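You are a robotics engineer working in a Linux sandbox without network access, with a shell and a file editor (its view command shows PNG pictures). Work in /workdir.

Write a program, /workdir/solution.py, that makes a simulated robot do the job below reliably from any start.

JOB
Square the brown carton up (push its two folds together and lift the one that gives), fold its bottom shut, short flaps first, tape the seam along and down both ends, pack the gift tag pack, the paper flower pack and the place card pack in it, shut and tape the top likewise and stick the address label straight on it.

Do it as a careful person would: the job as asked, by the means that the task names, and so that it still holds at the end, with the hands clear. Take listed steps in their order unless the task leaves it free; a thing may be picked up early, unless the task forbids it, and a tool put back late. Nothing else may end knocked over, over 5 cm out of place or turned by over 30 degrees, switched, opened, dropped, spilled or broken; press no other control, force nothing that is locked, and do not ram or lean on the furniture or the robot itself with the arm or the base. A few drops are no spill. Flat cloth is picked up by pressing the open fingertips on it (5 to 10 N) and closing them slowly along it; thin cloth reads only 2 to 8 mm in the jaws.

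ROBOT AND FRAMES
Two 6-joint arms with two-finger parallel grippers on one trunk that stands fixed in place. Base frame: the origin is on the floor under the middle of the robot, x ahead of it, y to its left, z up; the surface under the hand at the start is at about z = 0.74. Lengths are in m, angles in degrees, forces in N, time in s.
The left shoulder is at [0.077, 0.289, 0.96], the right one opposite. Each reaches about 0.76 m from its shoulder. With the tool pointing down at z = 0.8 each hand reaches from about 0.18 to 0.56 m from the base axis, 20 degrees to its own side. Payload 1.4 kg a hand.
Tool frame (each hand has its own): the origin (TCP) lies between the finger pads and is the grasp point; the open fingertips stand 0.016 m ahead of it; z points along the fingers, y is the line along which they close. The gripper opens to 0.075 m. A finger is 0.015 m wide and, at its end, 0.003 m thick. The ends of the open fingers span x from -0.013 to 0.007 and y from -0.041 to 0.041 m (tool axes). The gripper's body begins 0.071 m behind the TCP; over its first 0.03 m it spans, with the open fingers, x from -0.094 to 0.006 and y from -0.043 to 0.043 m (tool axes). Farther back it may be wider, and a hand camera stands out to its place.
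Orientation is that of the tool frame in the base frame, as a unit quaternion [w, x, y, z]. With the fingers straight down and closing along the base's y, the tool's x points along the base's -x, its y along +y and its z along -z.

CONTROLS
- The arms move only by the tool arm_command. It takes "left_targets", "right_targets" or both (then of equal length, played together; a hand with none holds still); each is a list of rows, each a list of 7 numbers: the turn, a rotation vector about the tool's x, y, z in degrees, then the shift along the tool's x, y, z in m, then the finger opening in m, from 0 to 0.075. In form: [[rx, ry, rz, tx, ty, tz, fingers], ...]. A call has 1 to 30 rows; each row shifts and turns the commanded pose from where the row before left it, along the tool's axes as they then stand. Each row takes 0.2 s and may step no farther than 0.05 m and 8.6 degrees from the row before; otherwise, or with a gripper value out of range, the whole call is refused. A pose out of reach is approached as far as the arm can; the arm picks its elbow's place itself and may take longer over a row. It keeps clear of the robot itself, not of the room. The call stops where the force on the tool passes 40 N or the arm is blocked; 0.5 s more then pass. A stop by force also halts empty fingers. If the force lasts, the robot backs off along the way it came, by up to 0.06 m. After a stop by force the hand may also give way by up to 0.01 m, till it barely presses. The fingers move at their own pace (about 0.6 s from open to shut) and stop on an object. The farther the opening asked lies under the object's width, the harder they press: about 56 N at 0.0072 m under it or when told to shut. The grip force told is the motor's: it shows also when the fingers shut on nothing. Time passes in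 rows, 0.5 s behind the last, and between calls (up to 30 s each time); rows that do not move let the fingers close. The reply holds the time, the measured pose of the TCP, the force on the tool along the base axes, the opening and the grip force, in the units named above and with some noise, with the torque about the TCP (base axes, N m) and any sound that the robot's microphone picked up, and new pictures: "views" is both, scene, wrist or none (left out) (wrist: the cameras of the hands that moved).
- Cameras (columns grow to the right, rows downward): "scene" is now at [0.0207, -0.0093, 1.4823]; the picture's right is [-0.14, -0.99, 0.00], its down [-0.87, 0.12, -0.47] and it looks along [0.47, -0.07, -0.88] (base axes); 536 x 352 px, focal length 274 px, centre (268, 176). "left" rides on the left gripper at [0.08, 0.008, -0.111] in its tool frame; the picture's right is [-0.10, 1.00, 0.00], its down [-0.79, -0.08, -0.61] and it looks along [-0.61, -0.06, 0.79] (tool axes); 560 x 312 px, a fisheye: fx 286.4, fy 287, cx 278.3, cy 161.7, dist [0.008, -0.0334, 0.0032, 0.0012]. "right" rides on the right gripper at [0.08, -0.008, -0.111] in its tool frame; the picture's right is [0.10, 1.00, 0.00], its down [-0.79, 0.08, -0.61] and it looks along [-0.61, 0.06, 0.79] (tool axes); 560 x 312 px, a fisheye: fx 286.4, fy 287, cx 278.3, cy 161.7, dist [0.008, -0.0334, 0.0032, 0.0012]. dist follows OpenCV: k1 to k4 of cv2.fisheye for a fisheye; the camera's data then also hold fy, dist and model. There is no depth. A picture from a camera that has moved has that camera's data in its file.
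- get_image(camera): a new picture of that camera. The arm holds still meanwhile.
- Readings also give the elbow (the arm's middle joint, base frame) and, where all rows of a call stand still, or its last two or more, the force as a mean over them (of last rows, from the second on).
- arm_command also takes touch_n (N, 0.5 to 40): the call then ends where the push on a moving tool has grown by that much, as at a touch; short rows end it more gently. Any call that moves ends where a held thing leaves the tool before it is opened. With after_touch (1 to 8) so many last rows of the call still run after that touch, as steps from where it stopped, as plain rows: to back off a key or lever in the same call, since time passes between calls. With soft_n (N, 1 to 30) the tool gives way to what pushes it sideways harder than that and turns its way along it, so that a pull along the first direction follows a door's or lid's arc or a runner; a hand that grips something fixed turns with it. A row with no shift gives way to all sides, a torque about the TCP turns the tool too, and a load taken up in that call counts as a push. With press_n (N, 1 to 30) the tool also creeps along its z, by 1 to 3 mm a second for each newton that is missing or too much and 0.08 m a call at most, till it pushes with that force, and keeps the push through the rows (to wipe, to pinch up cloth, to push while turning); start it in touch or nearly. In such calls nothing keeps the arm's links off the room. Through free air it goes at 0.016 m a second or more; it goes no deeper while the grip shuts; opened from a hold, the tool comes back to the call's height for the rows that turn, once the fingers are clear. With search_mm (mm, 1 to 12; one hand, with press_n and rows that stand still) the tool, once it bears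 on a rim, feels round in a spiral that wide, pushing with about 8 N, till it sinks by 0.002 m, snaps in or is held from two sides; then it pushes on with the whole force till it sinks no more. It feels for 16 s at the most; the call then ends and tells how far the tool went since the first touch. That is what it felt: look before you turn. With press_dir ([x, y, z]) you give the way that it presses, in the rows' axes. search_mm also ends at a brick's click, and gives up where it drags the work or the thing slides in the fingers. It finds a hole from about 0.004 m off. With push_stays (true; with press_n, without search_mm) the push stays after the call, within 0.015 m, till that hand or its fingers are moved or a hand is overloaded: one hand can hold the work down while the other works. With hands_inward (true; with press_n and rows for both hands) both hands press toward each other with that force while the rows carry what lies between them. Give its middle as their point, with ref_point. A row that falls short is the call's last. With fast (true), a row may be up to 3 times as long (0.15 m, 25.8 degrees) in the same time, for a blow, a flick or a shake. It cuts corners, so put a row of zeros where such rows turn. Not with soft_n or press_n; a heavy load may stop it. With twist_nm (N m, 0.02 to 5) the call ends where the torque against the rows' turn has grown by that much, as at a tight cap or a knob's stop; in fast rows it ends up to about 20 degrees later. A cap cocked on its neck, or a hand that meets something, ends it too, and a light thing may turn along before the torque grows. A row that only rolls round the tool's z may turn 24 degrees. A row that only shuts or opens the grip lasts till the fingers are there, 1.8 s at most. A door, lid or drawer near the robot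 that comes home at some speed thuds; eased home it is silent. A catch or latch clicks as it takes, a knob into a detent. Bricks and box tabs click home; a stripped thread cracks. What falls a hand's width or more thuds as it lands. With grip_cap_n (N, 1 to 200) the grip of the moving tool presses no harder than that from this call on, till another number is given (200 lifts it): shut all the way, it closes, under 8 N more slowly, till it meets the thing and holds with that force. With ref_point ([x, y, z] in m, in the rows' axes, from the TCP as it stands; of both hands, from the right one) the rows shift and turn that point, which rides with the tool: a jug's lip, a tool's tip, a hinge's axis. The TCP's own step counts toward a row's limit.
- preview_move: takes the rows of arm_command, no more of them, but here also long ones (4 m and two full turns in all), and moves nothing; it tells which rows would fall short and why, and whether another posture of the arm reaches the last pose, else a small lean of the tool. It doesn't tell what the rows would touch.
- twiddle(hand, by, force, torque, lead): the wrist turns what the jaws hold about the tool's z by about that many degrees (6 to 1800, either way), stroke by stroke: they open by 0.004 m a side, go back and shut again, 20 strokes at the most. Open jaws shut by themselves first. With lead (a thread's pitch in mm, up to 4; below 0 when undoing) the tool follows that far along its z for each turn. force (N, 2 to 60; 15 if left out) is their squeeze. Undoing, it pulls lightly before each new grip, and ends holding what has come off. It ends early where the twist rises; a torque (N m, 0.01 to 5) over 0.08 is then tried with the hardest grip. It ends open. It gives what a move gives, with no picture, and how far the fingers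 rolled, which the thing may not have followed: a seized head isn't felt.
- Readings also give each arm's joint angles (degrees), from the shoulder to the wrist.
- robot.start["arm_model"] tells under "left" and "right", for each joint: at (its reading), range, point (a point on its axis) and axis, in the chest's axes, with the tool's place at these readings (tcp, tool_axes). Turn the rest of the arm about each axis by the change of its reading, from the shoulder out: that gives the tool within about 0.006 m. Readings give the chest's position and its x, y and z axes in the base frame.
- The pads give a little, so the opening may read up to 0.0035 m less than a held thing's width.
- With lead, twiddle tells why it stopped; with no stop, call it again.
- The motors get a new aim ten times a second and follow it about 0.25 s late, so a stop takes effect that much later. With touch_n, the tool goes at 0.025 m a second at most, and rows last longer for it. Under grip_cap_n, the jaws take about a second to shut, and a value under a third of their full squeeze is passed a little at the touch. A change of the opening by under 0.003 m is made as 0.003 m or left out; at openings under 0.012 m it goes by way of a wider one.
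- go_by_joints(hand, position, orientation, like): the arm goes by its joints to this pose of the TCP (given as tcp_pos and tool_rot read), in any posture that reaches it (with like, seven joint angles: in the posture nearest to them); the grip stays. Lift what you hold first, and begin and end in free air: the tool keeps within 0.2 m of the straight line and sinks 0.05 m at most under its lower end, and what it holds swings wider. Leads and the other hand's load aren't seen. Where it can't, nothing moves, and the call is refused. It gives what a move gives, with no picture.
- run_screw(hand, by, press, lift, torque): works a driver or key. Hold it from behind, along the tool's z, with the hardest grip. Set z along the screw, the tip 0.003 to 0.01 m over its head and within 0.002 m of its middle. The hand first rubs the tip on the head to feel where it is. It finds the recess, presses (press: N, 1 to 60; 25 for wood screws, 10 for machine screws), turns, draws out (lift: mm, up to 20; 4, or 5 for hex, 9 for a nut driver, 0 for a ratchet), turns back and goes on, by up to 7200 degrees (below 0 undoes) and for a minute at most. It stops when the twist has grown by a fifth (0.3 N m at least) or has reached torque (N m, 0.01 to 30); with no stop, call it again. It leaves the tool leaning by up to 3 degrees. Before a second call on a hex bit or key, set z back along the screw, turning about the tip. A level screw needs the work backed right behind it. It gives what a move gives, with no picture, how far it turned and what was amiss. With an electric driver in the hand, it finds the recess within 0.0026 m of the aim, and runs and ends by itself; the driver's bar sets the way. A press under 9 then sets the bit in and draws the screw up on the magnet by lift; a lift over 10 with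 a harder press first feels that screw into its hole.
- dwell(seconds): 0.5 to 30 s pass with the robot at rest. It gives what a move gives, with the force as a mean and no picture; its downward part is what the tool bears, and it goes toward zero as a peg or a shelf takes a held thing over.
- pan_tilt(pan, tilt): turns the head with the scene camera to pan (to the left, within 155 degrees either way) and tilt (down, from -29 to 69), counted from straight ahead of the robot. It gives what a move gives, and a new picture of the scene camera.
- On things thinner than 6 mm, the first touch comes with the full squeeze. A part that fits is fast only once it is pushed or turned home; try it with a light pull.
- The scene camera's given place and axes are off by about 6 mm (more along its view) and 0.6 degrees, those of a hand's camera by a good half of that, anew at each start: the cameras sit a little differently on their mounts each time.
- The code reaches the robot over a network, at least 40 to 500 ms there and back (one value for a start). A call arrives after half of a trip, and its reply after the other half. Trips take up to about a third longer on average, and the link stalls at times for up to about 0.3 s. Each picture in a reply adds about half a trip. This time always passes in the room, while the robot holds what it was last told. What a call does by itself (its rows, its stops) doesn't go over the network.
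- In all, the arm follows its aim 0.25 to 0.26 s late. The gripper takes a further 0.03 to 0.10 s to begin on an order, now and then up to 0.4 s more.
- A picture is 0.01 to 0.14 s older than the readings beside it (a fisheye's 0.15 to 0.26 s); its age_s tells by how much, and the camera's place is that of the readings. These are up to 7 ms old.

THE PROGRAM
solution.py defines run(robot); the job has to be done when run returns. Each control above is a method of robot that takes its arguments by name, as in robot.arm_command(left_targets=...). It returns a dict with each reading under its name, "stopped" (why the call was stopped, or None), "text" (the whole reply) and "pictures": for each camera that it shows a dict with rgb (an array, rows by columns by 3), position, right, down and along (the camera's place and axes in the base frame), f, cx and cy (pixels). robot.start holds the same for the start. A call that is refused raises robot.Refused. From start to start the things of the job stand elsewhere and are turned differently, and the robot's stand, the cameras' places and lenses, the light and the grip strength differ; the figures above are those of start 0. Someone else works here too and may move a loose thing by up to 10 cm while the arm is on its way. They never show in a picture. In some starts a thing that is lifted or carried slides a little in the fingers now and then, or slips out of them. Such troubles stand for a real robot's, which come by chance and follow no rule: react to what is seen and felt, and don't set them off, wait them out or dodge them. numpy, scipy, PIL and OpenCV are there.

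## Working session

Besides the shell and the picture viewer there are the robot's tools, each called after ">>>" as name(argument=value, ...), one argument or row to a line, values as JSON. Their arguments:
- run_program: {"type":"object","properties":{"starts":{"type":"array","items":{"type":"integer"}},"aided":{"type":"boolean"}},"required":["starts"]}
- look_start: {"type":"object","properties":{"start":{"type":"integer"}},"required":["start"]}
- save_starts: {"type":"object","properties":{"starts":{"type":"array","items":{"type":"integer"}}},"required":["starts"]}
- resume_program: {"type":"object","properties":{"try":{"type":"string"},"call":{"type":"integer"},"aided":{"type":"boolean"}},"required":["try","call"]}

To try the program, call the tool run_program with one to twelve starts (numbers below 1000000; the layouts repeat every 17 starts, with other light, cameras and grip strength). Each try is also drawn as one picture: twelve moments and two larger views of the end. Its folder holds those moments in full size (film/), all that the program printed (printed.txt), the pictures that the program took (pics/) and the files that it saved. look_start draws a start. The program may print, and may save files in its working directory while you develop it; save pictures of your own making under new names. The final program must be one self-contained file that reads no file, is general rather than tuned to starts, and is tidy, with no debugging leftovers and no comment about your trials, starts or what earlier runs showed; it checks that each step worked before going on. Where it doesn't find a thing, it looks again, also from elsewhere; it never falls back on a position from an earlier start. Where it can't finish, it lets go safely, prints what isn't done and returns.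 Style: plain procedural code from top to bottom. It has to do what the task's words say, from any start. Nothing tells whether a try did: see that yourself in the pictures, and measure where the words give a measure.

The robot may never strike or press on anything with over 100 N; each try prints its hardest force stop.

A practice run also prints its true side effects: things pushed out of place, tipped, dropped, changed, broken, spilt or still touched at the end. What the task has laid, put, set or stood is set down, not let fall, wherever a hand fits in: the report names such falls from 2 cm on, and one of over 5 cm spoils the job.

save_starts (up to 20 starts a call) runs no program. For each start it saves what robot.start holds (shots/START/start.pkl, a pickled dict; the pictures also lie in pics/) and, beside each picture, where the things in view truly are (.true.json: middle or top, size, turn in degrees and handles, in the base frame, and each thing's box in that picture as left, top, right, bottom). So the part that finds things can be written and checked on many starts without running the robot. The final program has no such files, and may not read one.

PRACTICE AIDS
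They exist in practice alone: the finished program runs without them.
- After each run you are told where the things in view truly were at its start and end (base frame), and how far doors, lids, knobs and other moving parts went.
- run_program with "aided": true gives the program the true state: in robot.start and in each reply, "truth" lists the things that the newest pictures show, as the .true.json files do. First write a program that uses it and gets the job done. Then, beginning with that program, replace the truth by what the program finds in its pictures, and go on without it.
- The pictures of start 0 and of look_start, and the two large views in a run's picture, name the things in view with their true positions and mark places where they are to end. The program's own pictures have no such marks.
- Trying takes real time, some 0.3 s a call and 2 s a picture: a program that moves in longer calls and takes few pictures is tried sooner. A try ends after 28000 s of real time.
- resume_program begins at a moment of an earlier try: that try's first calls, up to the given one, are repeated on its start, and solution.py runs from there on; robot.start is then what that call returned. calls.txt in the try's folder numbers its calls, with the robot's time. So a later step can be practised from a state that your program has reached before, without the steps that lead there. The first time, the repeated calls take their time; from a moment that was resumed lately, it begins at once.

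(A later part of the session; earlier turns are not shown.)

```bash
cd /workdir; ls; ls src dev; wc -l src/*; cat src/a_arm.py src/b_plan.py
```

```text
__pycache__
bak
dev
pics
runs
shots
solution.py
src
start0
dev:
b.sh
c1.py
c2.py
c3.py
cam.py
common.py
diag.py
dq.py
dry.py
dv.py
e1.py
e2.py
e3.py
e4.py
e5.py
e6.py
e7.py
ed.py
f1.py
f2.py
f3.py
f4.py
geo.py
job.py
kin.py
l1.py
lay.pkl
lay.py
lg.py
lib0.py
mk.sh
mont.py
mot.py
off.py
p1.py
p2.py
p3.py
p4.py
p5.py
proxy.py
q1.py
q2.py
q3.py
q4.py
r1.py
r2.py
r3.py
r4.py
r5.py
r6.py
s1.py
s2.py
s3.py
s4.py
s5.py
sph.py
sv.py
t1.py
t2.py
t3.py
t4.py
t5.py
v.py
x1.py
x2.py
x3.py
x4.py
x5.py
x6.py
x7.py
x8.py
x9.py
y_dev.py
z_dev.py

src:
a_arm.py
b_plan.py
c_move.py
d_see.py
e_things.py
f_survey.py
g_carton.py
h_fold.py
i_tape.py
j_pack.py
k_run.py
  146 src/a_arm.py
   97 src/b_plan.py
  211 src/c_move.py
  233 src/d_see.py
   84 src/e_things.py
  181 src/f_survey.py
  133 src/g_carton.py
  264 src/h_fold.py
  395 src/i_tape.py
  217 src/j_pack.py
   82 src/k_run.py
 2043 total
"""Squares a carton up, tapes its bottom, packs it, tapes its top and labels it."""
import math

import cv2
import numpy as np
from scipy.optimize import least_squares
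from scipy.spatial.transform import Rotation

X, Y, Z = np.eye(3)
NOTHING = np.zeros(3)
HANDS = ('left', 'right')
SIDE = {'left': 1.0, 'right': -1.0}
OTHER = {'left': 'right', 'right': 'left'}
TABLE = 0.74

S = {}      # the robot, its last reply, what it was last told and what is known of its errors
WHERE = {}  # name: a thing's x, y and turn, as last seen
ROOM = {}   # name: the boxes (middle, axes, half sizes) that stand for a thing when moves are planned


class Trouble(Exception):
    """A step did not work."""


# ---------------------------------------------------------------- geometry

def vec(*v):
    return np.array(v, float)


def unit(v):
    return np.asarray(v, float) / np.linalg.norm(v)


def turn(v):
    """The matrix of a rotation vector in degrees."""
    return Rotation.from_rotvec(np.radians(v)).as_matrix()


def rot(axis, deg):
    return turn(np.multiply.outer(deg, axis))


def rotvec(R):
    return np.degrees(Rotation.from_matrix(R).as_rotvec())


def frame(z, x):
    z = unit(z)
    x = unit(x - z * (x @ z))
    return np.column_stack([x, np.cross(z, x), z])


def sin(deg):
    return math.sin(math.radians(deg))


def cos(deg):
    return math.cos(math.radians(deg))


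def wrap(deg, period=360):
    return (deg + period / 2) % period - period / 2


def flat(p, z=0.0):
    return vec(p[0], p[1], z)


def block(middle, size, axes=np.eye(3)):
    """The corners of a box as a prism: those of its base, then those of its top."""
    return middle + (np.array([(x, y, z) for z in (-1, 1) for x, y in ((-1, -1), (1, -1), (1, 1), (-1, 1))]) * size / 2) @ axes.T


def disc(middle, radius, height):
    return middle + np.array([(radius * cos(a), radius * sin(a), z) for z in (-height / 2, height / 2) for a in range(0, 360, 20)])


DOWN = frame(-Z, -X)


# ---------------------------------------------------------------- the arms

JOINT_LOW = vec(-140, -80, 33, -86, 6, -116)
JOINT_HIGH = vec(165, 110, 172, 85, 174, 116)
JOINT_STIFFNESS = vec(320, 350, 280, 12, 12, 12)
WRIST = vec(0.044, 0, 0.1665)
TIP = vec(0, 0, 0.016)
AS_READ = np.zeros(11)


def arm_root(h, errors):
    """An arm's errors are those of its six joints (degrees), and its root's shift (mm) and tilt (degrees)."""
    errors = S['errors'][h] if errors is None else errors
    return errors[:6], vec(0.06, 0.3 * SIDE[h], 0.96) + errors[6:9] / 1000, turn(vec(*errors[9:], 0))


def links(h, q, errors=None):
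    """Origin and axes of the upper arm, the forearm, the wrist and the tool, for one set of joint angles or many."""
    zeros, root, tilt = arm_root(h, errors)
    s, q = SIDE[h], (q + zeros).T
    swing = tilt @ rot(Z, -s * q[0])
    shoulder = root + swing @ vec(0.02, 0, 0)
    upper = swing @ rot(Y, q[1])
    elbow = shoulder + upper @ vec(0, 0, 0.264)
    fore = upper @ rot(Y, q[2])
    bent = fore @ rot(Y, q[3])
    wrist = elbow + fore @ vec(-0.06, 0, 0.245) + bent @ vec(0, 0, 0.074)
    R = bent @ rot(X, -s * (q[4] - 90)) @ rot(Z, -s * q[5])
    return (shoulder, upper), (elbow, fore), (wrist, bent), (wrist + R @ WRIST, R)


def fk(h, q, errors=None):
    return links(h, q, errors)[3]


def ik(h, p, R, errors=None):
    zeros, root, tilt = arm_root(h, errors)
    s, w, R = SIDE[h], (p - R @ WRIST - root) @ tilt, tilt.T @ R
    swing = math.atan2(w[1], w[0])
    c, n = math.cos(swing), math.sin(swing)
    x, _, z = R.T @ np.array([[c, -n, 0], [n, c, 0], [0, 0, 1]])
    pitch = (math.atan2(z[0], z[2]) + 1) % (2 * math.pi) - 1
    side = math.asin(max(-1, min(1, -z[1])))
    cp, sp, cs, ss = math.cos(pitch), math.sin(pitch), math.cos(side), math.sin(side)
    roll = math.atan2(x @ (sp * ss, cs, cp * ss), x @ (cp, 0, -sp))
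    u, v = math.hypot(w[0], w[1]) - 0.02 - 0.074 * sp, w[2] - 0.074 * cp
    a, b, d = 0.264, math.hypot(0.245, 0.06), math.hypot(u, v)
    bend = math.acos(max(-1, min(1, (d * d - a * a - b * b) / (2 * a * b))))
    q2 = math.atan2(u, v) - math.atan2(b * math.sin(bend), a + b * math.cos(bend))
    q3 = bend + math.atan2(0.06, 0.245) - max(0.0, d - a - b) * 10
    return np.degrees([-s * swing, q2, q3, pitch - q2 - q3, math.pi / 2 - s * side, -s * roll]) - zeros


def leeway(q):
    """By how many degrees the joints stay inside their ranges."""
    return min((q - JOINT_LOW).min(), (JOINT_HIGH - q).min())


def joint_torques(h, q, loads):
    """What the joints must give for the hand to exert these forces at these points."""
    (shoulder, upper), (elbow, fore), (wrist, bent), (_, R) = links(h, q)
    s, across = SIDE[h], upper[:, 1]
    axes = np.array([-s * Z, across, across, across, -s * bent[:, 0], -s * R[:, 2]])
    points = np.array([vec(0.06, 0.3 * s, 0), shoulder, elbow, wrist - 0.074 * bent[:, 2], wrist, wrist])
    return sum(((axes * np.cross(at - points, f)).sum(1) for f, at in loads), np.zeros(6))


# ---------------------------------------------------------------- keeping clear

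ARM_BALLS = (np.array([(0, 0, z, 0.045) for z in np.linspace(0, 0.264, 6)]),
             np.array([(-0.06, 0, z, 0.036) for z in np.linspace(0, 0.245, 7)] + [(-0.02, 0, 0, 0.072), (-0.06, 0, 0.245, 0.048)]),
             np.array([(-0.04, 0, 0, 0.035), (-0.085, 0, 0, 0.035)]))
FINGER_BALLS = np.array([(-0.001, 0.002, 0.01, 0.007), (-0.008, 0.004, -0.005, 0.012), (-0.014, 0.005, -0.025, 0.018),
                         (-0.012, 0.008, -0.05, 0.018), (-0.045, 0.008, -0.045, 0.018), (-0.08, 0.008, -0.06, 0.016)])
HAND_BALLS = np.array([(x, y, -0.081, 0.019) for x in (-0.08, -0.045, -0.01) for y in (-0.028, 0, 0.028)]
                      + [(-0.045, 0, z, 0.03) for z in (-0.115, -0.14, -0.17)]
                      + [(0.03, 0, -0.122, 0.008), (0.055, 0, -0.122, 0.008), (0.088, 0, -0.121, 0.027)])
ROBOT_PLATE = (vec(-0.1, 0, 0.85), np.eye(3), vec(0.273, 0.42, 0.07))
ROBOT_MAST = (vec(-0.05, 0, 1.2), np.eye(3), vec(0.08, 0.08, 0.35))


def balls(h, q, opening=None, load=True):
    """Middles and radii of the balls that stand for an arm and what it holds; the upper arm's come first."""
    finger = FINGER_BALLS + (0, (S['grip'][h] if opening is None else opening) / 2, 0, 0)
    groups = ARM_BALLS + (np.vstack([HAND_BALLS, finger, finger * (1, -1, 1, 1), *LOAD_BALLS.get(load and S['held'][h], ())]),)
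    middles = [o[..., None, :] + g[:, :3] @ np.swapaxes(A, -1, -2) for (o, A), g in zip(links(h, q), groups)]
    return np.concatenate(middles, -2), np.concatenate([g[:, 3] for g in groups])


def outside(points, box):
    middle, axes, half = box
    e = np.abs((points - middle) @ axes) - half
    return np.linalg.norm(np.maximum(e, 0), axis=-1) + np.minimum(e.max(-1), 0)


def room_gap(h, q, opening=None, but=()):
    """How far the arm stays from itself, from the line above its shoulder, the table and all things but those named."""
    middles, radii = balls(h, q, opening)
    own = np.linalg.norm(middles[..., 17:, None, :] - middles[..., None, :4, :], axis=-1).min(-1) - radii[17:] - 0.05
    own = np.minimum(own, np.linalg.norm(middles[..., 17:, :2] - middles[..., :1, :2], axis=-1) - 0.08)
    middles, radii = middles[..., 3:, :], radii[3:]
    d = middles[..., 2] - TABLE
    for box in [b for name in ROOM if name not in but for b in ROOM[name]] + [ROBOT_PLATE, ROBOT_MAST]:
        d = np.minimum(d, outside(middles, box))
    return np.minimum((d - radii).min(-1), own.min(-1))


def arm_gap(q):
    """How far the two arms stay from each other."""
    (a, ra), (b, rb) = (balls(h, q[h]) for h in HANDS)
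    a, b = a[..., 6:, None, :], b[..., None, 6:, :]
    return (np.linalg.norm(a - b, axis=-1) - ra[6:, None] - rb[6:]).min((-1, -2))


def ease(h, goal, opening, but=()):
    """How well a hand gets to a goal: the least of its joints' leeway (degrees) and its room (mm)."""
    q = ik(h, *goal[:2])
    return leeway(q) if leeway(q) < 0 else min(leeway(q), 1000 * room_gap(h, q, opening, but) + 6)


def joint_rows(h, way):
    """Joint angles along a way, as far apart as one row may go."""
    p, R = fk(h, way)
    steps = np.maximum(np.linalg.norm(np.diff(p, axis=0), axis=1) / 0.046,
                       np.linalg.norm(rotvec(np.swapaxes(R[:-1], 1, 2) @ R[1:]), axis=1) / 7.9)
    along = np.concatenate([[0], np.cumsum(steps + 1e-9)])
    at = np.linspace(0, along[-1], math.ceil(along[-1]) + 1)
    return np.column_stack([np.interp(at, along, joint) for joint in way.T])


def lack(gaps, wanted):
    """By how much each point of a way lacks the wanted room; near its ends it needs no more than there."""
    grown = np.linspace(0, 0.2, gaps.shape[-1])
    return np.maximum(0, np.minimum(wanted, np.minimum(gaps[..., :1] + grown, gaps[..., -1:] + grown[::-1])) - gaps)


def free_way(h, q0, q1, other=None, but=()):
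    """A short way between two sets of joint angles that keeps clear of the room and of the other arm, or None."""
    t = np.linspace(0, 1, 28)
    waves = np.sin(np.outer(t, (1, 2, 3)) * math.pi)

    def judge(bends):
        ways = q0 + np.outer(t, q1 - q0) + waves @ bends
        ways = np.clip(ways, np.minimum(JOINT_LOW, np.minimum(q0, q1)), np.maximum(JOINT_HIGH, np.maximum(q0, q1)))
        every = ways.reshape(-1, 6)
        short = lack(room_gap(h, every, but=but).reshape(len(ways), -1), 0.035)
        if other is not None:
            short = np.maximum(short, lack(arm_gap({h: every, OTHER[h]: other}).reshape(len(ways), -1), 0.05))
        length = np.linalg.norm(np.diff(ways, axis=1) * (1.5, 1.5, 1.2, 1, 1, 0.8), axis=2).sum(1)
        cost = length + 1500 * short.sum(1) + 6000 * short.max(1)
        rank = np.argsort(cost)
        return cost[rank[0]], short[rank[0]].max(), ways[rank[0]], bends[rank[:8]]
    best = judge(np.zeros((1, 3, 6)))
    rng = np.random.default_rng(0)
    for width in (1.0, 1.5, 2.2):
        if best[1] > 0.012:
            middle, spread = np.zeros((3, 6)), np.outer((1, 0.5, 0.3), (12, 14, 18, 18, 14, 14)) * width
            for _ in range(9):
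                found = judge(middle + spread * rng.normal(size=(50, 3, 6)))
                middle, spread = found[3].mean(0), 0.45 * spread + 0.55 * found[3].std(0)
                best = min(best, found, key=lambda f: f[0])
    return joint_rows(h, best[2]) if best[1] <= 0.024 else None
```

```bash
cd /workdir; cat src/c_move.py
```

```text
# ---------------------------------------------------------------- moving

def call(control, **arguments):
    try:
        S['reply'] = {**S['reply'], **getattr(S['robot'], control)(**arguments)}
    except S['robot'].Refused as refusal:
        raise Trouble(str(refusal))
    return S['reply']


def joints(h, reply=None):
    reply = reply or S['reply']
    w, x, y, z = reply[h + '_tool_rot']
    return ik(h, vec(*reply[h + '_tcp_pos']), Rotation.from_quat([x, y, z, w]).as_matrix(), AS_READ)


def pose(h):
    """Where the tool is."""
    return fk(h, joints(h))


def gap(h):
    return S['reply'][h + '_finger_gap']


def lag(h, q):
    """How far the tool is from where these joint angles put it, in cm or in pairs of degrees."""
    (p, R), (P, Q) = pose(h), fk(h, q)
    return max(100 * np.linalg.norm(P - p), np.linalg.norm(rotvec(R.T @ Q)) / 2)


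def take_as_told(h):
    S['told'][h] = joints(h)
    S['aim'][h] = (*pose(h), [])


def restate(h):
    """Rows are steps from the commanded pose. This sets that pose outright."""
    p, R = fk(h, S['told'][h], AS_READ)
    call('go_by_joints', hand=h, position=p.tolist(), orientation=np.roll(Rotation.from_matrix(R).as_quat(), 1).tolist(),
         like=S['reply'][h + '_joint angles'])


def anchor(h):
    if lag(h, S['told'][h]) > 1:
        take_as_told(h)
        restate(h)


def after_stop(why, rows):
    """A stop drops the orders of both hands. A soft arm may count as blocked though it has come to its last row: then they are given again."""
    arrived = 'blocked' in why and 'row %d ' % rows in why and all(lag(h, S['told'][h]) < 6 for h in HANDS if h in why)
    if not arrived:
        for h in HANDS:
            take_as_told(h)
    for h in HANDS[::-1]:
        restate(h)
    print('B' if arrived else '', end='')  #dev
    if not arrived:
        raise Trouble(why)


def unhurried(ways):
    """Adds rows where an elbow nears or leaves the stretch: there the hand keeps to its readings only if the arm goes slowly."""
    ways = {h: np.vstack([S['told'][h], way]) for h, way in ways.items()}
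    strain = np.max([np.abs(np.diff(2.4 / np.sin(np.radians(np.maximum(way[:, 2] - 14, 14) / 2)))) for way in ways.values()], 0)
    at = np.concatenate([k + np.arange(1, n + 1) / n for k, n in enumerate(strain.astype(int) + 1)])
    return {h: np.column_stack([np.interp(at, range(len(way)), joint) for joint in way.T]) for h, way in ways.items()}


def play(ways, grips=None, hold=0, **options):
    """Sends joint angles as rows, the same number for each hand."""
    ways = {h: np.vstack([way, *[way[-1:]] * hold]) for h, way in unhurried(ways).items()}
    S['grip'].update(grips or {})
    for first in range(0, max(len(way) for way in ways.values()), 30):
        for h, way in ways.items():
            p, R = fk(h, np.vstack([S['told'][h], way[first:first + 30]]), AS_READ)
            back = np.swapaxes(R[:-1], 1, 2)
            options[h + '_targets'] = np.column_stack([rotvec(back @ R[1:]), np.einsum('nij,nj->ni', back, np.diff(p, axis=0)),
                                                       np.full(len(back), S['grip'][h])]).tolist()
        reply = call('arm_command', **options)
        S['sounds'] += heard(reply)  #dev
        S['told'].update({h: way[:first + 30][-1] for h, way in ways.items()})
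        if reply['stopped'] or ('out of reach' in reply['text'] and any(lag(h, S['told'][h]) > 3 for h in ways)):
            after_stop(reply['stopped'] or 'a move is out of reach', len(back))


def within_reach(h, p, R, pivot, low=JOINT_LOW, high=JOINT_HIGH):
    """Joint angles inside their ranges for a pose; where need be, the tool leans about the pivot."""
    def wrong(q):
        P, Q = fk(h, q)
        return np.r_[(P + Q @ pivot - p - R @ pivot) * 3000, rotvec(R.T @ Q)]
    q = ik(h, p, R)
    if np.all((low <= q) & (q <= high)):
        return q
    return least_squares(wrong, np.clip(q, low + 0.1, high - 0.1), bounds=(low, high), xtol=1e-5, ftol=1e-5).x


def order_for(h, p, R, loads):
    """The joint angles to ask for, so that the tool stands at p and R and exerts the loads (force, point in its own axes)."""
    def bend(q):
        P, Q = fk(h, q)
        return np.degrees(joint_torques(h, q, [(f, P + Q @ at) for f, at in loads]) / JOINT_STIFFNESS)
    first = bend(np.clip(ik(h, p, R), JOINT_LOW, JOINT_HIGH))
    q = within_reach(h, p, R, loads[0][1] if loads else NOTHING, JOINT_LOW - np.minimum(first, 0), JOINT_HIGH - np.maximum(first, 0))
    return np.clip(q + bend(q), JOINT_LOW - 1, JOINT_HIGH + 1)


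def tip(p, R, force=NOTHING):
    """The goal that has the fingertips at p, pushing with that force."""
    return p - R @ TIP, R, [(force, TIP)]


def go(step=0.03, grip=None, hold=0, **ways):
    """Moves the hands in straight lines through their lists of (p, R, loads)."""
    orders = {h: [] for h in ways}
    for k in range(max(len(way) for way in ways.values())):
        ends = {h: (S['aim'][h], way[min(k, len(way) - 1)]) for h, way in ways.items()}
        count = max(1, math.ceil(max(np.linalg.norm(b[0] - a[0]) for a, b in ends.values()) / step - 1e-6))
        while True:
            part = {}
            for h, (a, b) in ends.items():
                v = rotvec(a[1].T @ b[1])
                part[h] = [order_for(h, a[0] + (b[0] - a[0]) * t, a[1] @ turn(v * t),
                                     [(f * (1 - t), at) for f, at in a[2]] + [(f * t, at) for f, at in b[2]])
                           for t in np.arange(1, count + 1) / count]
            poses = [fk(h, [(orders[h] or [S['told'][h]])[-1]] + part[h]) for h in ways]
            worst = max(max(np.linalg.norm(np.diff(p, axis=0), axis=1).max() / 0.048,
                            np.linalg.norm(rotvec(np.swapaxes(R[:-1], 1, 2) @ R[1:]), axis=1).max() / min(8.3, 420 * step)) for p, R in poses)
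            if worst <= 1:
                break
            if count > 80:
                raise Trouble('a move is out of reach')
            count = max(count + 1, math.ceil(count * worst))
        for h in ways:
            orders[h] += part[h]
            S['aim'][h] = ends[h][1]
    play({h: np.array(orders[h]) for h in ways}, None if grip is None else dict.fromkeys(ways, grip), hold)


def fingers(h, opening, hold=2, squeeze=200):
    play({h: S['told'][h][None]}, {h: opening}, hold, grip_cap_n=squeeze)


def let_go(h, opening):
    S['held'][h] = None
    fingers(h, opening)


def travel(grip=None, but=(), **goals):
    """Takes the hands through free air to their (p, R, loads), together where they can."""
    for h in goals:
        anchor(h)
    now, end = dict(S['told']), {h: order_for(h, *goal) for h, goal in goals.items()}
    plans = []
    if len(goals) == 2:
        ways = {h: free_way(h, now[h], end[h], but=but) for h in HANDS}
        if all(way is not None for way in ways.values()):
            count = max(len(way) for way in ways.values())
            ways = {h: way[np.minimum(np.arange(count), len(way) - 1)] for h, way in ways.items()}
            if lack(arm_gap(ways), 0.05).max() < 0.012:
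                plans = [ways]
    for order in (list(goals), list(goals)[::-1]):
        if not plans:
            stands = dict(now)
            for h in order:
                plans.append({h: free_way(h, now[h], end[h], stands[OTHER[h]], but)})
                stands[h] = end[h]
            if any(way is None for ways in plans for way in ways.values()):
                plans = []
    if not plans:
        raise Trouble('no free way for the hand')
    for ways in plans:
        play({h: way[1:] for h, way in ways.items()}, None if grip is None else dict.fromkeys(ways, grip))
        S['aim'].update({h: goals[h] for h in ways})


def aim_as_told():
    S['aim'] = {h: (*fk(h, S['told'][h]), []) for h in HANDS}


def both(goal, stages, **options):
    """Moves both hands through the goals that goal(h, *stage) gives."""
    go(**{h: [goal(h, *stage) for stage in stages] for h in HANDS}, **options)


def drag(h, R, start, end):
    """Slides a thing over the table under the fingertips, which press on a point of its top."""
    pull = 3 * unit(end - start + 1e-6 * X)
    go(**{h: [tip(start + Z * 0.012, R)]}, step=0.02)
    go(**{h: [tip(start, R, -Z * down) for down in (0, 5, 11)]}, step=0.007)
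    go(**{h: [tip(start + (end - start) * t, R, pull - Z * 11) for t in (0.05, 1)]}, step=0.016)
    go(**{h: [tip(end + Z * 0.003, R, pull / 2), tip(end + Z * 0.05, R)]}, step=0.02)


def fingertips(h):
    p, R = pose(h)
    return p + R @ TIP


def begin(robot):
    for known in (S, WHERE, ROOM):
        known.clear()
    S.update(robot=robot, reply=robot.start, told={}, aim={}, colours={}, guesses=[], errors=dict.fromkeys(HANDS, AS_READ))
    S.update(held=dict.fromkeys(HANDS), mount=dict.fromkeys(('scene',) + HANDS, np.zeros(6)))
    S['grip'], S['gun stance'] = {h: min(gap(h), 0.075) for h in HANDS}, 'flat'
    S['sounds'] = []  #dev
    for h in HANDS:
        take_as_told(h)
```

```bash
cd /workdir; cat src/d_see.py src/e_things.py
```

```text
# ---------------------------------------------------------------- seeing

def project(pic, points):
    """The pixels of points of the base frame."""
    c = (points - pic['at']) @ pic['axes']
    if pic.get('model') != 'fisheye':
        return (pic['cx'], pic['cy']) + pic['f'] * c[..., :2] / np.maximum(c[..., 2:], 1e-3)
    r = np.linalg.norm(c[..., :2], axis=-1, keepdims=True) + 1e-12
    angle = np.minimum(np.arctan2(r, c[..., 2:]), 1.45)
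    bent = angle * np.polyval([*pic['dist'][::-1], 1], angle ** 2)
    return (pic['cx'], pic['cy']) + (pic['f'], pic['fy']) * c[..., :2] * bent / r


def rays(pic, pixels):
    """The directions in the base frame that these pixels look in."""
    c = (np.asarray(pixels, float) - (pic['cx'], pic['cy'])) / (pic['f'], pic.get('fy', pic['f']))
    if pic.get('model') == 'fisheye':
        angle = r = np.linalg.norm(c, axis=-1, keepdims=True) + 1e-12
        for _ in range(8):
            angle = r / np.polyval([*pic['dist'][::-1], 1], np.minimum(angle, 1.45) ** 2)
        c = c / r * np.tan(np.minimum(angle, 1.45))
    return np.concatenate([c, np.ones_like(c[..., :1])], -1) @ pic['axes'].T


def on_plane(pic, pixels, z):
    d = rays(pic, pixels)
    return pic['at'] + d * (z - pic['at'][2]) / np.minimum(d[..., 2:], -1e-3)


def sample(image, pixels):
    """The image at these pixels; 0 outside it."""
    pixels = np.asarray(pixels, np.float32)
    grid = pixels.reshape(-1, pixels.shape[-2], 2)
    return cv2.remap(image, grid, None, cv2.INTER_LINEAR, borderMode=cv2.BORDER_CONSTANT).reshape(pixels.shape[:-1] + image.shape[2:])


def camera_pose(pic, errors, mount):
    """Where a camera truly is, given the errors of its arm and of its mount (degrees, mm)."""
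    at, axes = vec(*pic['position']), frame(pic['along'], vec(*pic['right']))
    at, axes = at + axes @ mount[3:] / 1000, axes @ turn(mount[:3])
    if pic['camera'] in HANDS:
        h = pic['camera']
        (p0, R0), (p1, R1) = fk(h, pic['joints'][h], AS_READ), fk(h, pic['joints'][h], errors[h])
        at, axes = p1 + R1 @ R0.T @ (at - p0), R1 @ R0.T @ axes
    return {'at': at, 'axes': axes}


def hand_parts(h, q, opening):
    p, R = fk(h, q)
    finger = np.vstack([block(vec(-0.0445, 0.015, -0.071), vec(0.101, 0.03, 0))[:4], block(vec(-0.0015, 0.0015, 0.016), vec(0.015, 0.003, 0))[:4]])
    finger += Y * opening / 2
    return [(None, p + c @ R.T) for c in (finger, finger * (1, -1, 1), block(vec(-0.045, 0, -0.075), vec(0.1, 0.1, 0.02)))]


def card_colour(pic, colours):
    """How a camera shows the flat carton; before that is found, how it shows the warmest part of the table's middle."""
    known = 'flat carton' in WHERE
    middle, half = (flat(WHERE['flat carton']), 0.07) if known else (vec(0.42, -0.2, 0), 0.2)
    pixels = project(pic, middle + np.stack(np.meshgrid(*[np.linspace(-half, half, 30)] * 2, [TABLE]), -1).reshape(-1, 3))
    seen = sample(colours, pixels)[sample(pic['free'], pixels) > 0.99]
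    if len(seen) < 20:
        raise Trouble('a camera does not show the carton')
    return np.median(seen[seen[:, 0] >= np.percentile(seen[:, 0], 20 if known else 70)], 0)


def develop(camera, reply):
    """A reply's picture with its camera's true pose, its colours as against the carton's, and where the robot hides the room."""
    pic = dict(reply['pictures'][camera], camera=camera, joints={h: joints(h, reply) for h in HANDS}, maps={})
    pic.update(camera_pose(pic, S['errors'], S['mount'][camera]))
    r, g, b = np.moveaxis(np.log(pic['rgb'].astype(np.float32) + 8), -1, 0)
    colours = np.dstack([r - b, g - (r + b) / 2 - 0.13 * (r - b), (r + g + b) / 3])
    if camera in HANDS:
        hidden = paint(pic, hand_parts(camera, pic['joints'][camera], reply[camera + '_finger_gap']))
    else:
        hidden = paint(pic, [(None, block(vec(0.1, 0, 0.89), vec(0.1, 0.82, 0.02)))])
    hidden = cv2.dilate(hidden, np.ones((9, 9)))
    for h in set(HANDS) - {camera}:
        middles, radii = balls(h, pic['joints'][h], load=False)
        depths = (middles - pic['at']) @ pic['axes'][:, 2]
        for pixel, radius, depth in zip(project(pic, middles), radii, depths):
            if depth > 0.06 and np.abs(pixel - (pic['cx'], pic['cy'])).max() < 330:
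                cv2.circle(hidden, pixel.astype(int).tolist(), int(pic['f'] * radius / depth), 1, -1)
    pic['free'] = (hidden == 0).astype(np.float32)
    if camera not in S['colours']:
        S['colours'][camera] = card_colour(pic, colours)
    pic['warm'], pic['green'], pic['light'] = np.moveaxis(colours - S['colours'][camera], -1, 0)
    return pic


def look(camera):
    return develop(camera, call('get_image', camera=camera))


def colour_map(pic, colour):
    """Per pixel: 1 where it has that colour, -1 where it has not, 0 where that cannot be told."""
    if colour not in pic['maps']:
        warm, green, light = pic['warm'], pic['green'], pic['light']
        tests = {'brown': lambda: [(warm + 0.13) / 0.11, (green + 0.1) / 0.04],
                 'pink': lambda: [(-green - 0.065) / 0.04, (warm + 0.56) / 0.08],
                 'green': lambda: [(green - 0.05) / 0.025, (warm + 0.8) / 0.1, (-0.05 - warm) / 0.1, (246.0 - pic['rgb'][..., 0]) / 5],
                 'blue': lambda: [(-1.26 * warm - 2 * green - 0.86) / 0.12, (warm + 1.4) / 0.1],
                 'navy': lambda: [(-warm - 0.85) / 0.2],
                 'grey': lambda: [(warm + 0.85) / 0.2, (-warm - 0.36) / 0.08],
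                 'orange': lambda: [(warm - 0.2) / 0.2],
                 'black': lambda: [(np.percentile(light, 80) - light - 0.6) / 0.2, (-warm - 0.36) / 0.08],
                 'white': lambda: [(light - np.percentile(light, 80) + 0.5) / 0.3, (-warm - 0.39) / 0.08]}[colour]()
        known = pic['free'] if colour in ('black', 'white') else pic['free'] * np.clip((light + 1.8) / 0.4, 0, 1)
        if colour in ('pink', 'green'):
            known = known * (pic['rgb'][..., 1] < 250)
        pic['maps'][colour] = (np.clip(np.min(tests, 0), -1, 1) * known).astype(np.float32)
    return pic['maps'][colour]


def rim_edges(pic, corners):
    """Those edges of a prism that form its outline in a picture, as pairs of corner numbers."""
    n = len(corners) // 2
    i, j = np.arange(n), (np.arange(n) + 1) % n
    a, b, c = np.array([np.r_[i, 0, n], np.r_[j, 1, n + 1], np.r_[i + n, 2, n + 2]])
    normals = np.cross(corners[b] - corners[a], corners[c] - corners[a])
    faces = ((pic['at'] - corners[a]) * normals).sum(1) * ((corners[a] - corners.mean(0)) * normals).sum(1) > 0
    edges = np.column_stack([np.r_[i, i + n, j], np.r_[j, j + n, j + n]])
    return edges[np.r_[faces[:n] != faces[n], faces[:n] != faces[n + 1], faces[:n] != faces[j]]]


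def paint(pic, parts):
    """An image that holds, for each pixel, the number of the last of the parts (colour, corners) to cover it, from 1 on."""
    image = np.zeros(pic['rgb'].shape[:2], np.uint8)
    t = np.linspace(0, 1, 5)[:, None, None]
    for number, (_, corners) in enumerate(parts, 1):
        ends = corners[rim_edges(pic, corners)]
        pixels = np.clip(project(pic, ends[:, 0] * t + ends[:, 1] * (1 - t)).reshape(-1, 2), -2000, 2000)
        if len(pixels):
            cv2.fillConvexPoly(image, cv2.convexHull(np.round(pixels * 8).astype(np.int32)), number, shift=3)
    return image


def outline(pic, parts, reach):
    """Points on the parts' outlines (as weights of their corners), the outward normals, and where the picture has the edge."""
    image = paint(pic, parts).astype(np.float32)
    corners = np.vstack([c for _, c in parts])
    kinds = np.array([None] + [colour for colour, _ in parts])
    offsets = np.arange(-reach - 3, reach + 4)
    found, first, count = [], 0, 0
    for colour, own in parts:
        for a, b in rim_edges(pic, own) + first if colour else ():
            n = min(40, int(np.linalg.norm(np.diff(project(pic, corners[[a, b]]), axis=0)) / 4))
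            if n == 0:
                continue
            weights = np.zeros((n, len(corners)))
            weights[:, b] = (np.arange(n) + 0.5) / n
            weights[:, a] = 1 - weights[:, b]
            points = weights @ corners
            pixels = project(pic, points)
            along = project(pic, points + 0.01 * (corners[b] - corners[a])) - pixels
            normals = along[:, ::-1] * (1, -1) / (np.linalg.norm(along, axis=1, keepdims=True) + 1e-9)
            normals *= np.sign(((pixels - project(pic, points + 0.01 * (own.mean(0) - points))) * normals).sum(1))[:, None]
            inner, outer = (kinds[np.round(sample(image, np.round(pixels + k * normals))).astype(int)] for k in (-1.0, 2.5))
            profile = sample(colour_map(pic, colour), pixels[:, None] + offsets[:, None] * normals[:, None])
            shown = (inner == colour) & (outer != colour) & (np.abs(profile[:, [reach, reach + 6]]).min(1) > 0.05)
            sums = np.cumsum(profile, 1)
            steps = (2 * sums[:, 3:-3] - sums[:, :-6] - sums[:, 6:]) / 3
            best = np.argmax(steps - 0.5 * (offsets[3:-3] / reach) ** 2, 1)
            rows = np.arange(n)
            window = profile[rows[:, None], best[:, None] + np.arange(1, 7)]
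            high, low = window[:, :2].max(1), window[:, 4:].min(1)
            shift = offsets[best] + 0.5 + np.clip((window - low[:, None]) / np.maximum(high - low, 0.5)[:, None], 0, 1).sum(1)
            good = (inner == colour) & (outer != colour) & (steps[rows, best] > 1.1)
            count += (shown | good).sum()
            found.append((weights[good], normals[good], (pixels + shift[:, None] * normals)[good]))
        first += len(own)
    return [np.vstack(f) for f in zip(*found or [(np.zeros((0, len(corners))), np.zeros((0, 2)), np.zeros((0, 2)))])] + [count]


def misses(pic, parts, edges):
    weights, normals, pixels = edges[:3]
    return ((project(pic, weights @ np.vstack([c for _, c in parts])) - pixels) * normals).sum(1)


def fit(pics, model, guess, spread, reaches=(12, 8, 5, 3, 3)):
    """Lays a model's outline on the pictures. Returns its numbers and the share of the outline that fits.

    The cameras never agree exactly, so each of several pictures may shift by a few pixels."""
    count = len(guess)
    slack = [0.7 if pic['camera'] == 'scene' else 2.0 for pic in pics[:None if len(pics) > 1 else 0]]
    guess, spread = np.r_[guess, np.zeros(2 * len(slack))], np.r_[spread, np.repeat(slack, 2)]

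    def shifted(x):
        return [dict(pic, cx=pic['cx'] + dx, cy=pic['cy'] + dy) for pic, (dx, dy) in zip(pics, x[count:].reshape(-1, 2))] or pics

    def residuals(x):
        parts = model(x[:count])
        return np.concatenate([misses(pic, parts, e) for pic, e in zip(shifted(x), edges)])
    x = guess.copy()
    for reach in reaches:
        edges = [outline(pic, model(x[:count]), reach) for pic in shifted(x)]
        r = residuals(x)
        J = np.column_stack([residuals(x + d) - r for d in np.diag(spread) * 0.01]) * 100
        step = np.zeros(len(x))
        for _ in range(6):
            w = 0.25 / (1 + ((r + J @ step) / (reach / 4)) ** 2) ** 2 / (reach / 3) ** 2
            step = -np.linalg.solve(J.T @ (J * w[:, None]) + np.eye(len(x)), J.T @ (w * r) + (x - guess) / spread)
        x = x + step * spread
    return x[:count], (np.abs(r + J @ step) < 1.2).sum() / max(20, sum(e[3] for e in edges))


def search(pic, model, guess, reach, turns):
    """Shifts and turns a model (x, y, turn, ...) to where a picture's colours match it best. Returns its numbers and the match, up to 1."""
    cell, best = 0.003, (guess, -1.0)
    corners = np.vstack([c for _, c in model(guess)])
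    half = int(np.linalg.norm(corners[:, :2] - guess[:2], axis=1).max() / cell + np.ptp(corners[:, 2]) / cell) + 6
    n = int(reach / cell) + 1
    steps = np.arange(-half - n, half + n + 1) * cell
    pixels = project(pic, np.stack(np.meshgrid(guess[0] + steps, guess[1] + steps, corners[:, 2].mean(), indexing='ij'), -1)[:, :, 0])
    colours = {colour for colour, _ in model(guess)} - {None}
    maps = {colour: sample(colour_map(pic, colour), pixels) for colour in colours}
    for more in turns:
        numbers = np.r_[guess[:2], guess[2] + more, guess[3:]]
        parts = model(numbers)
        image = np.round(sample(paint(pic, parts), np.round(pixels[n:-n, n:-n]))).astype(int)
        kinds = np.array(['room'] + [colour for colour, _ in parts])[image]
        match = 0
        for colour in colours:
            inside = (kinds == colour).astype(np.float32)
            ring = cv2.dilate(inside, np.ones((9, 9))) * (kinds == 'room')
            pattern = (inside / (inside.sum() + 1) - 0.5 * ring / (ring.sum() + 1)).astype(np.float32)
            whole, sure = (cv2.matchTemplate(m, pattern, cv2.TM_CCORR) for m in (maps[colour], np.maximum(maps[colour], 0)))
            match = match + np.minimum((whole + 0.5) / 2, 1.5 * sure) / len(colours)
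        if match.max() > best[1]:
            numbers[:2] += (np.array(np.unravel_index(match.argmax(), match.shape)) - n) * cell
            best = (numbers, match.max())
    return best


# ---------------------------------------------------------------- the things

PACKS = {'gift tag pack': ('pink', vec(0.092, 0.056, 0.024)),
         'paper flower pack': ('green', vec(0.08, 0.056, 0.034)),
         'place card pack': ('blue', vec(0.096, 0.054, 0.03))}
GUN_HEIGHT = 0.769
# The gun's frame begins at its roller. Its place on the table is that of its middle, which is in line with the handle.
HANDLE, ROLL, GUN_MIDDLE = vec(-0.195, 0.033, -0.007), vec(-0.108, 0.0575, 0), vec(-0.108, 0.033, 0)
GUN_PLATE = np.array([(x, y, z) for z in (-0.028, -0.026) for x, y in ((-0.183, 0.019), (0, -0.008), (0, 0.004), (-0.082, 0.074), (-0.183, 0.074))])
GUN_BODY = [('navy', block(vec(-0.235, 0.033, 0), vec(0.12, 0.024, 0.032))), (None, disc(NOTHING, 0.0125, 0.05)),
            ('orange', block(vec(-0.038, 0.06, 0), vec(0.085, 0.001, 0.05), rot(Z, -48))), ('orange', disc(ROLL, 0.055, 0.05))]
# Per stance: the gun's axes, the point that counts as its place, and the height of that.
GUN_STANCES = {'flat': (np.eye(3), GUN_MIDDLE, GUN_HEIGHT), 'upturned': (rot(X, 180), GUN_MIDDLE, GUN_HEIGHT),
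               'on its heel': (rot(Y, -21) @ rot(X, -90), ROLL, TABLE + 0.055), 'on its nose': (rot(Y, 46) @ rot(X, -90), ROLL, TABLE + 0.055)}
SHAPES = {name: [(colour, block(Z * (TABLE + size[2] / 2), size)), (None, block(Z * (TABLE + size[2]), size * (0.84, 0.76, 0.01)))]
          for name, (colour, size) in PACKS.items()}
SHAPES['feeder'] = [('black', block(vec(0, 0, 0.777), vec(0.118, 0.12, 0.074))), ('white', block(vec(-0.033, 0, 0.815), vec(0.1, 0.064, 0.0005)))]
SHAPES['flat carton'] = [('brown', block(vec(0, y, z), vec(*size), rot(X, slope))) for y, z, size, slope in (
    (0.075, 0.742, (0.243, 0.214, 0.003), 0), (0.075, 0.742, (0.091, 0.222, 0.004), 0), (0.11, 0.7475, (0.237, 0.146, 0.003), -2),
    (0.11, 0.7475, (0.091, 0.152, 0.004), -2), (-0.11, 0.7465, (0.237, 0.146, 0.003), 0), (-0.075, 0.7505, (0.243, 0.214, 0.003), 0),
    (-0.075, 0.7495, (0.091, 0.222, 0.006), 0))]
USUAL_AREA = {'flat carton': (0.42, -0.2, 0), 'gun': (0.47, -0.47, 0), 'feeder': (0.5, 0.05, 0), **dict.fromkeys(PACKS, (0.38, 0.05, 0))}
LOAD_BALLS = {'label': [(0, 0, z, 0.035) for z in (0.035, 0.075)], **dict.fromkeys(PACKS, [(x, 0, 0.012, 0.028) for x in (-0.025, 0, 0.025)])}
AWAY = {h: (vec(0.15, SIDE[h] * 0.54, 1.0), rot(Z, SIDE[h] * 70) @ DOWN, []) for h in HANDS}


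def placed(parts, v, up=0.0):
    return [(colour, corners @ rot(Z, v[2]).T + flat(v, up)) for colour, corners in parts]


def gun_parts(stance, view=Z):
    """The gun's parts in a stance, the hindmost first when it is seen from that direction."""
    axes, middle, height = GUN_STANCES[stance]
    side = math.copysign(1, view @ axes[:, 2])
    parts = GUN_BODY + [('navy', disc(ROLL + Z * 0.025 * side, 0.037, 0.002))]
    parts = [(None, GUN_PLATE)] + parts if side > 0 else parts + [('grey' if stance == 'upturned' else None, GUN_PLATE)]
    return [(colour, (corners - middle) @ axes.T + Z * height) for colour, corners in parts]


def shape(name):
    return gun_parts(S['gun stance']) if name == 'gun' else SHAPES[name]


def model_of(name, up=0.0):
    return lambda v: placed(shape(name), v, up)


def note(name, v, parts=None):
    """Keeps where a thing is, and the room that it takes."""
    WHERE[name] = np.array(v, float)
    W = rot(Z, v[2])
    ROOM[name] = [(flat(v) + W @ (c.min(0) + c.max(0)) / 2, W, np.ptp(c, axis=0) / 2) for _, c in parts or shape(name)]


def sight(model, pic, guess, reach, turns, least=0.15):
    """Where a picture shows a model near a guess, and how surely; 0 if it does not show it."""
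    v, match = search(pic, model, vec(*guess), reach, turns)
    if np.linalg.norm(v[:2] - guess[:2]) > 0.04:
        v, _ = search(pic, model, np.r_[v[:2], guess[2]], 0.03, turns)
        v, match = search(pic, model, v, 0.02, (-12, -6, 0, 6, 12))
    v, share = fit([pic], model, v, (0.01, 0.01, 6), (5, 4, 3, 3))
    S['seen'] = ('thing', round(float(match), 2), round(share, 2))  #dev
    return v, (match + share) * (match >= 0.2 and share >= least)


def locate(name, pic, guess, reach, turns):
    """Finds a thing near a guess and notes it. Tells whether it was there."""
    v, sure = sight(model_of(name), pic, guess, reach, turns)
    if sure:
        note(name, v)
    return sure > 0


def every_turn(name):
    span, step = {'flat carton': (90, 7.5), 'gun': (180, 7.5), 'feeder': (180, 15)}.get(name, (90, 15))
    return np.arange(-span, span, step)


def survey(pic):
    """Finds the things on the table."""
    for name, middle in USUAL_AREA.items():
        locate(name, pic, middle, 0.35, every_turn(name))
```

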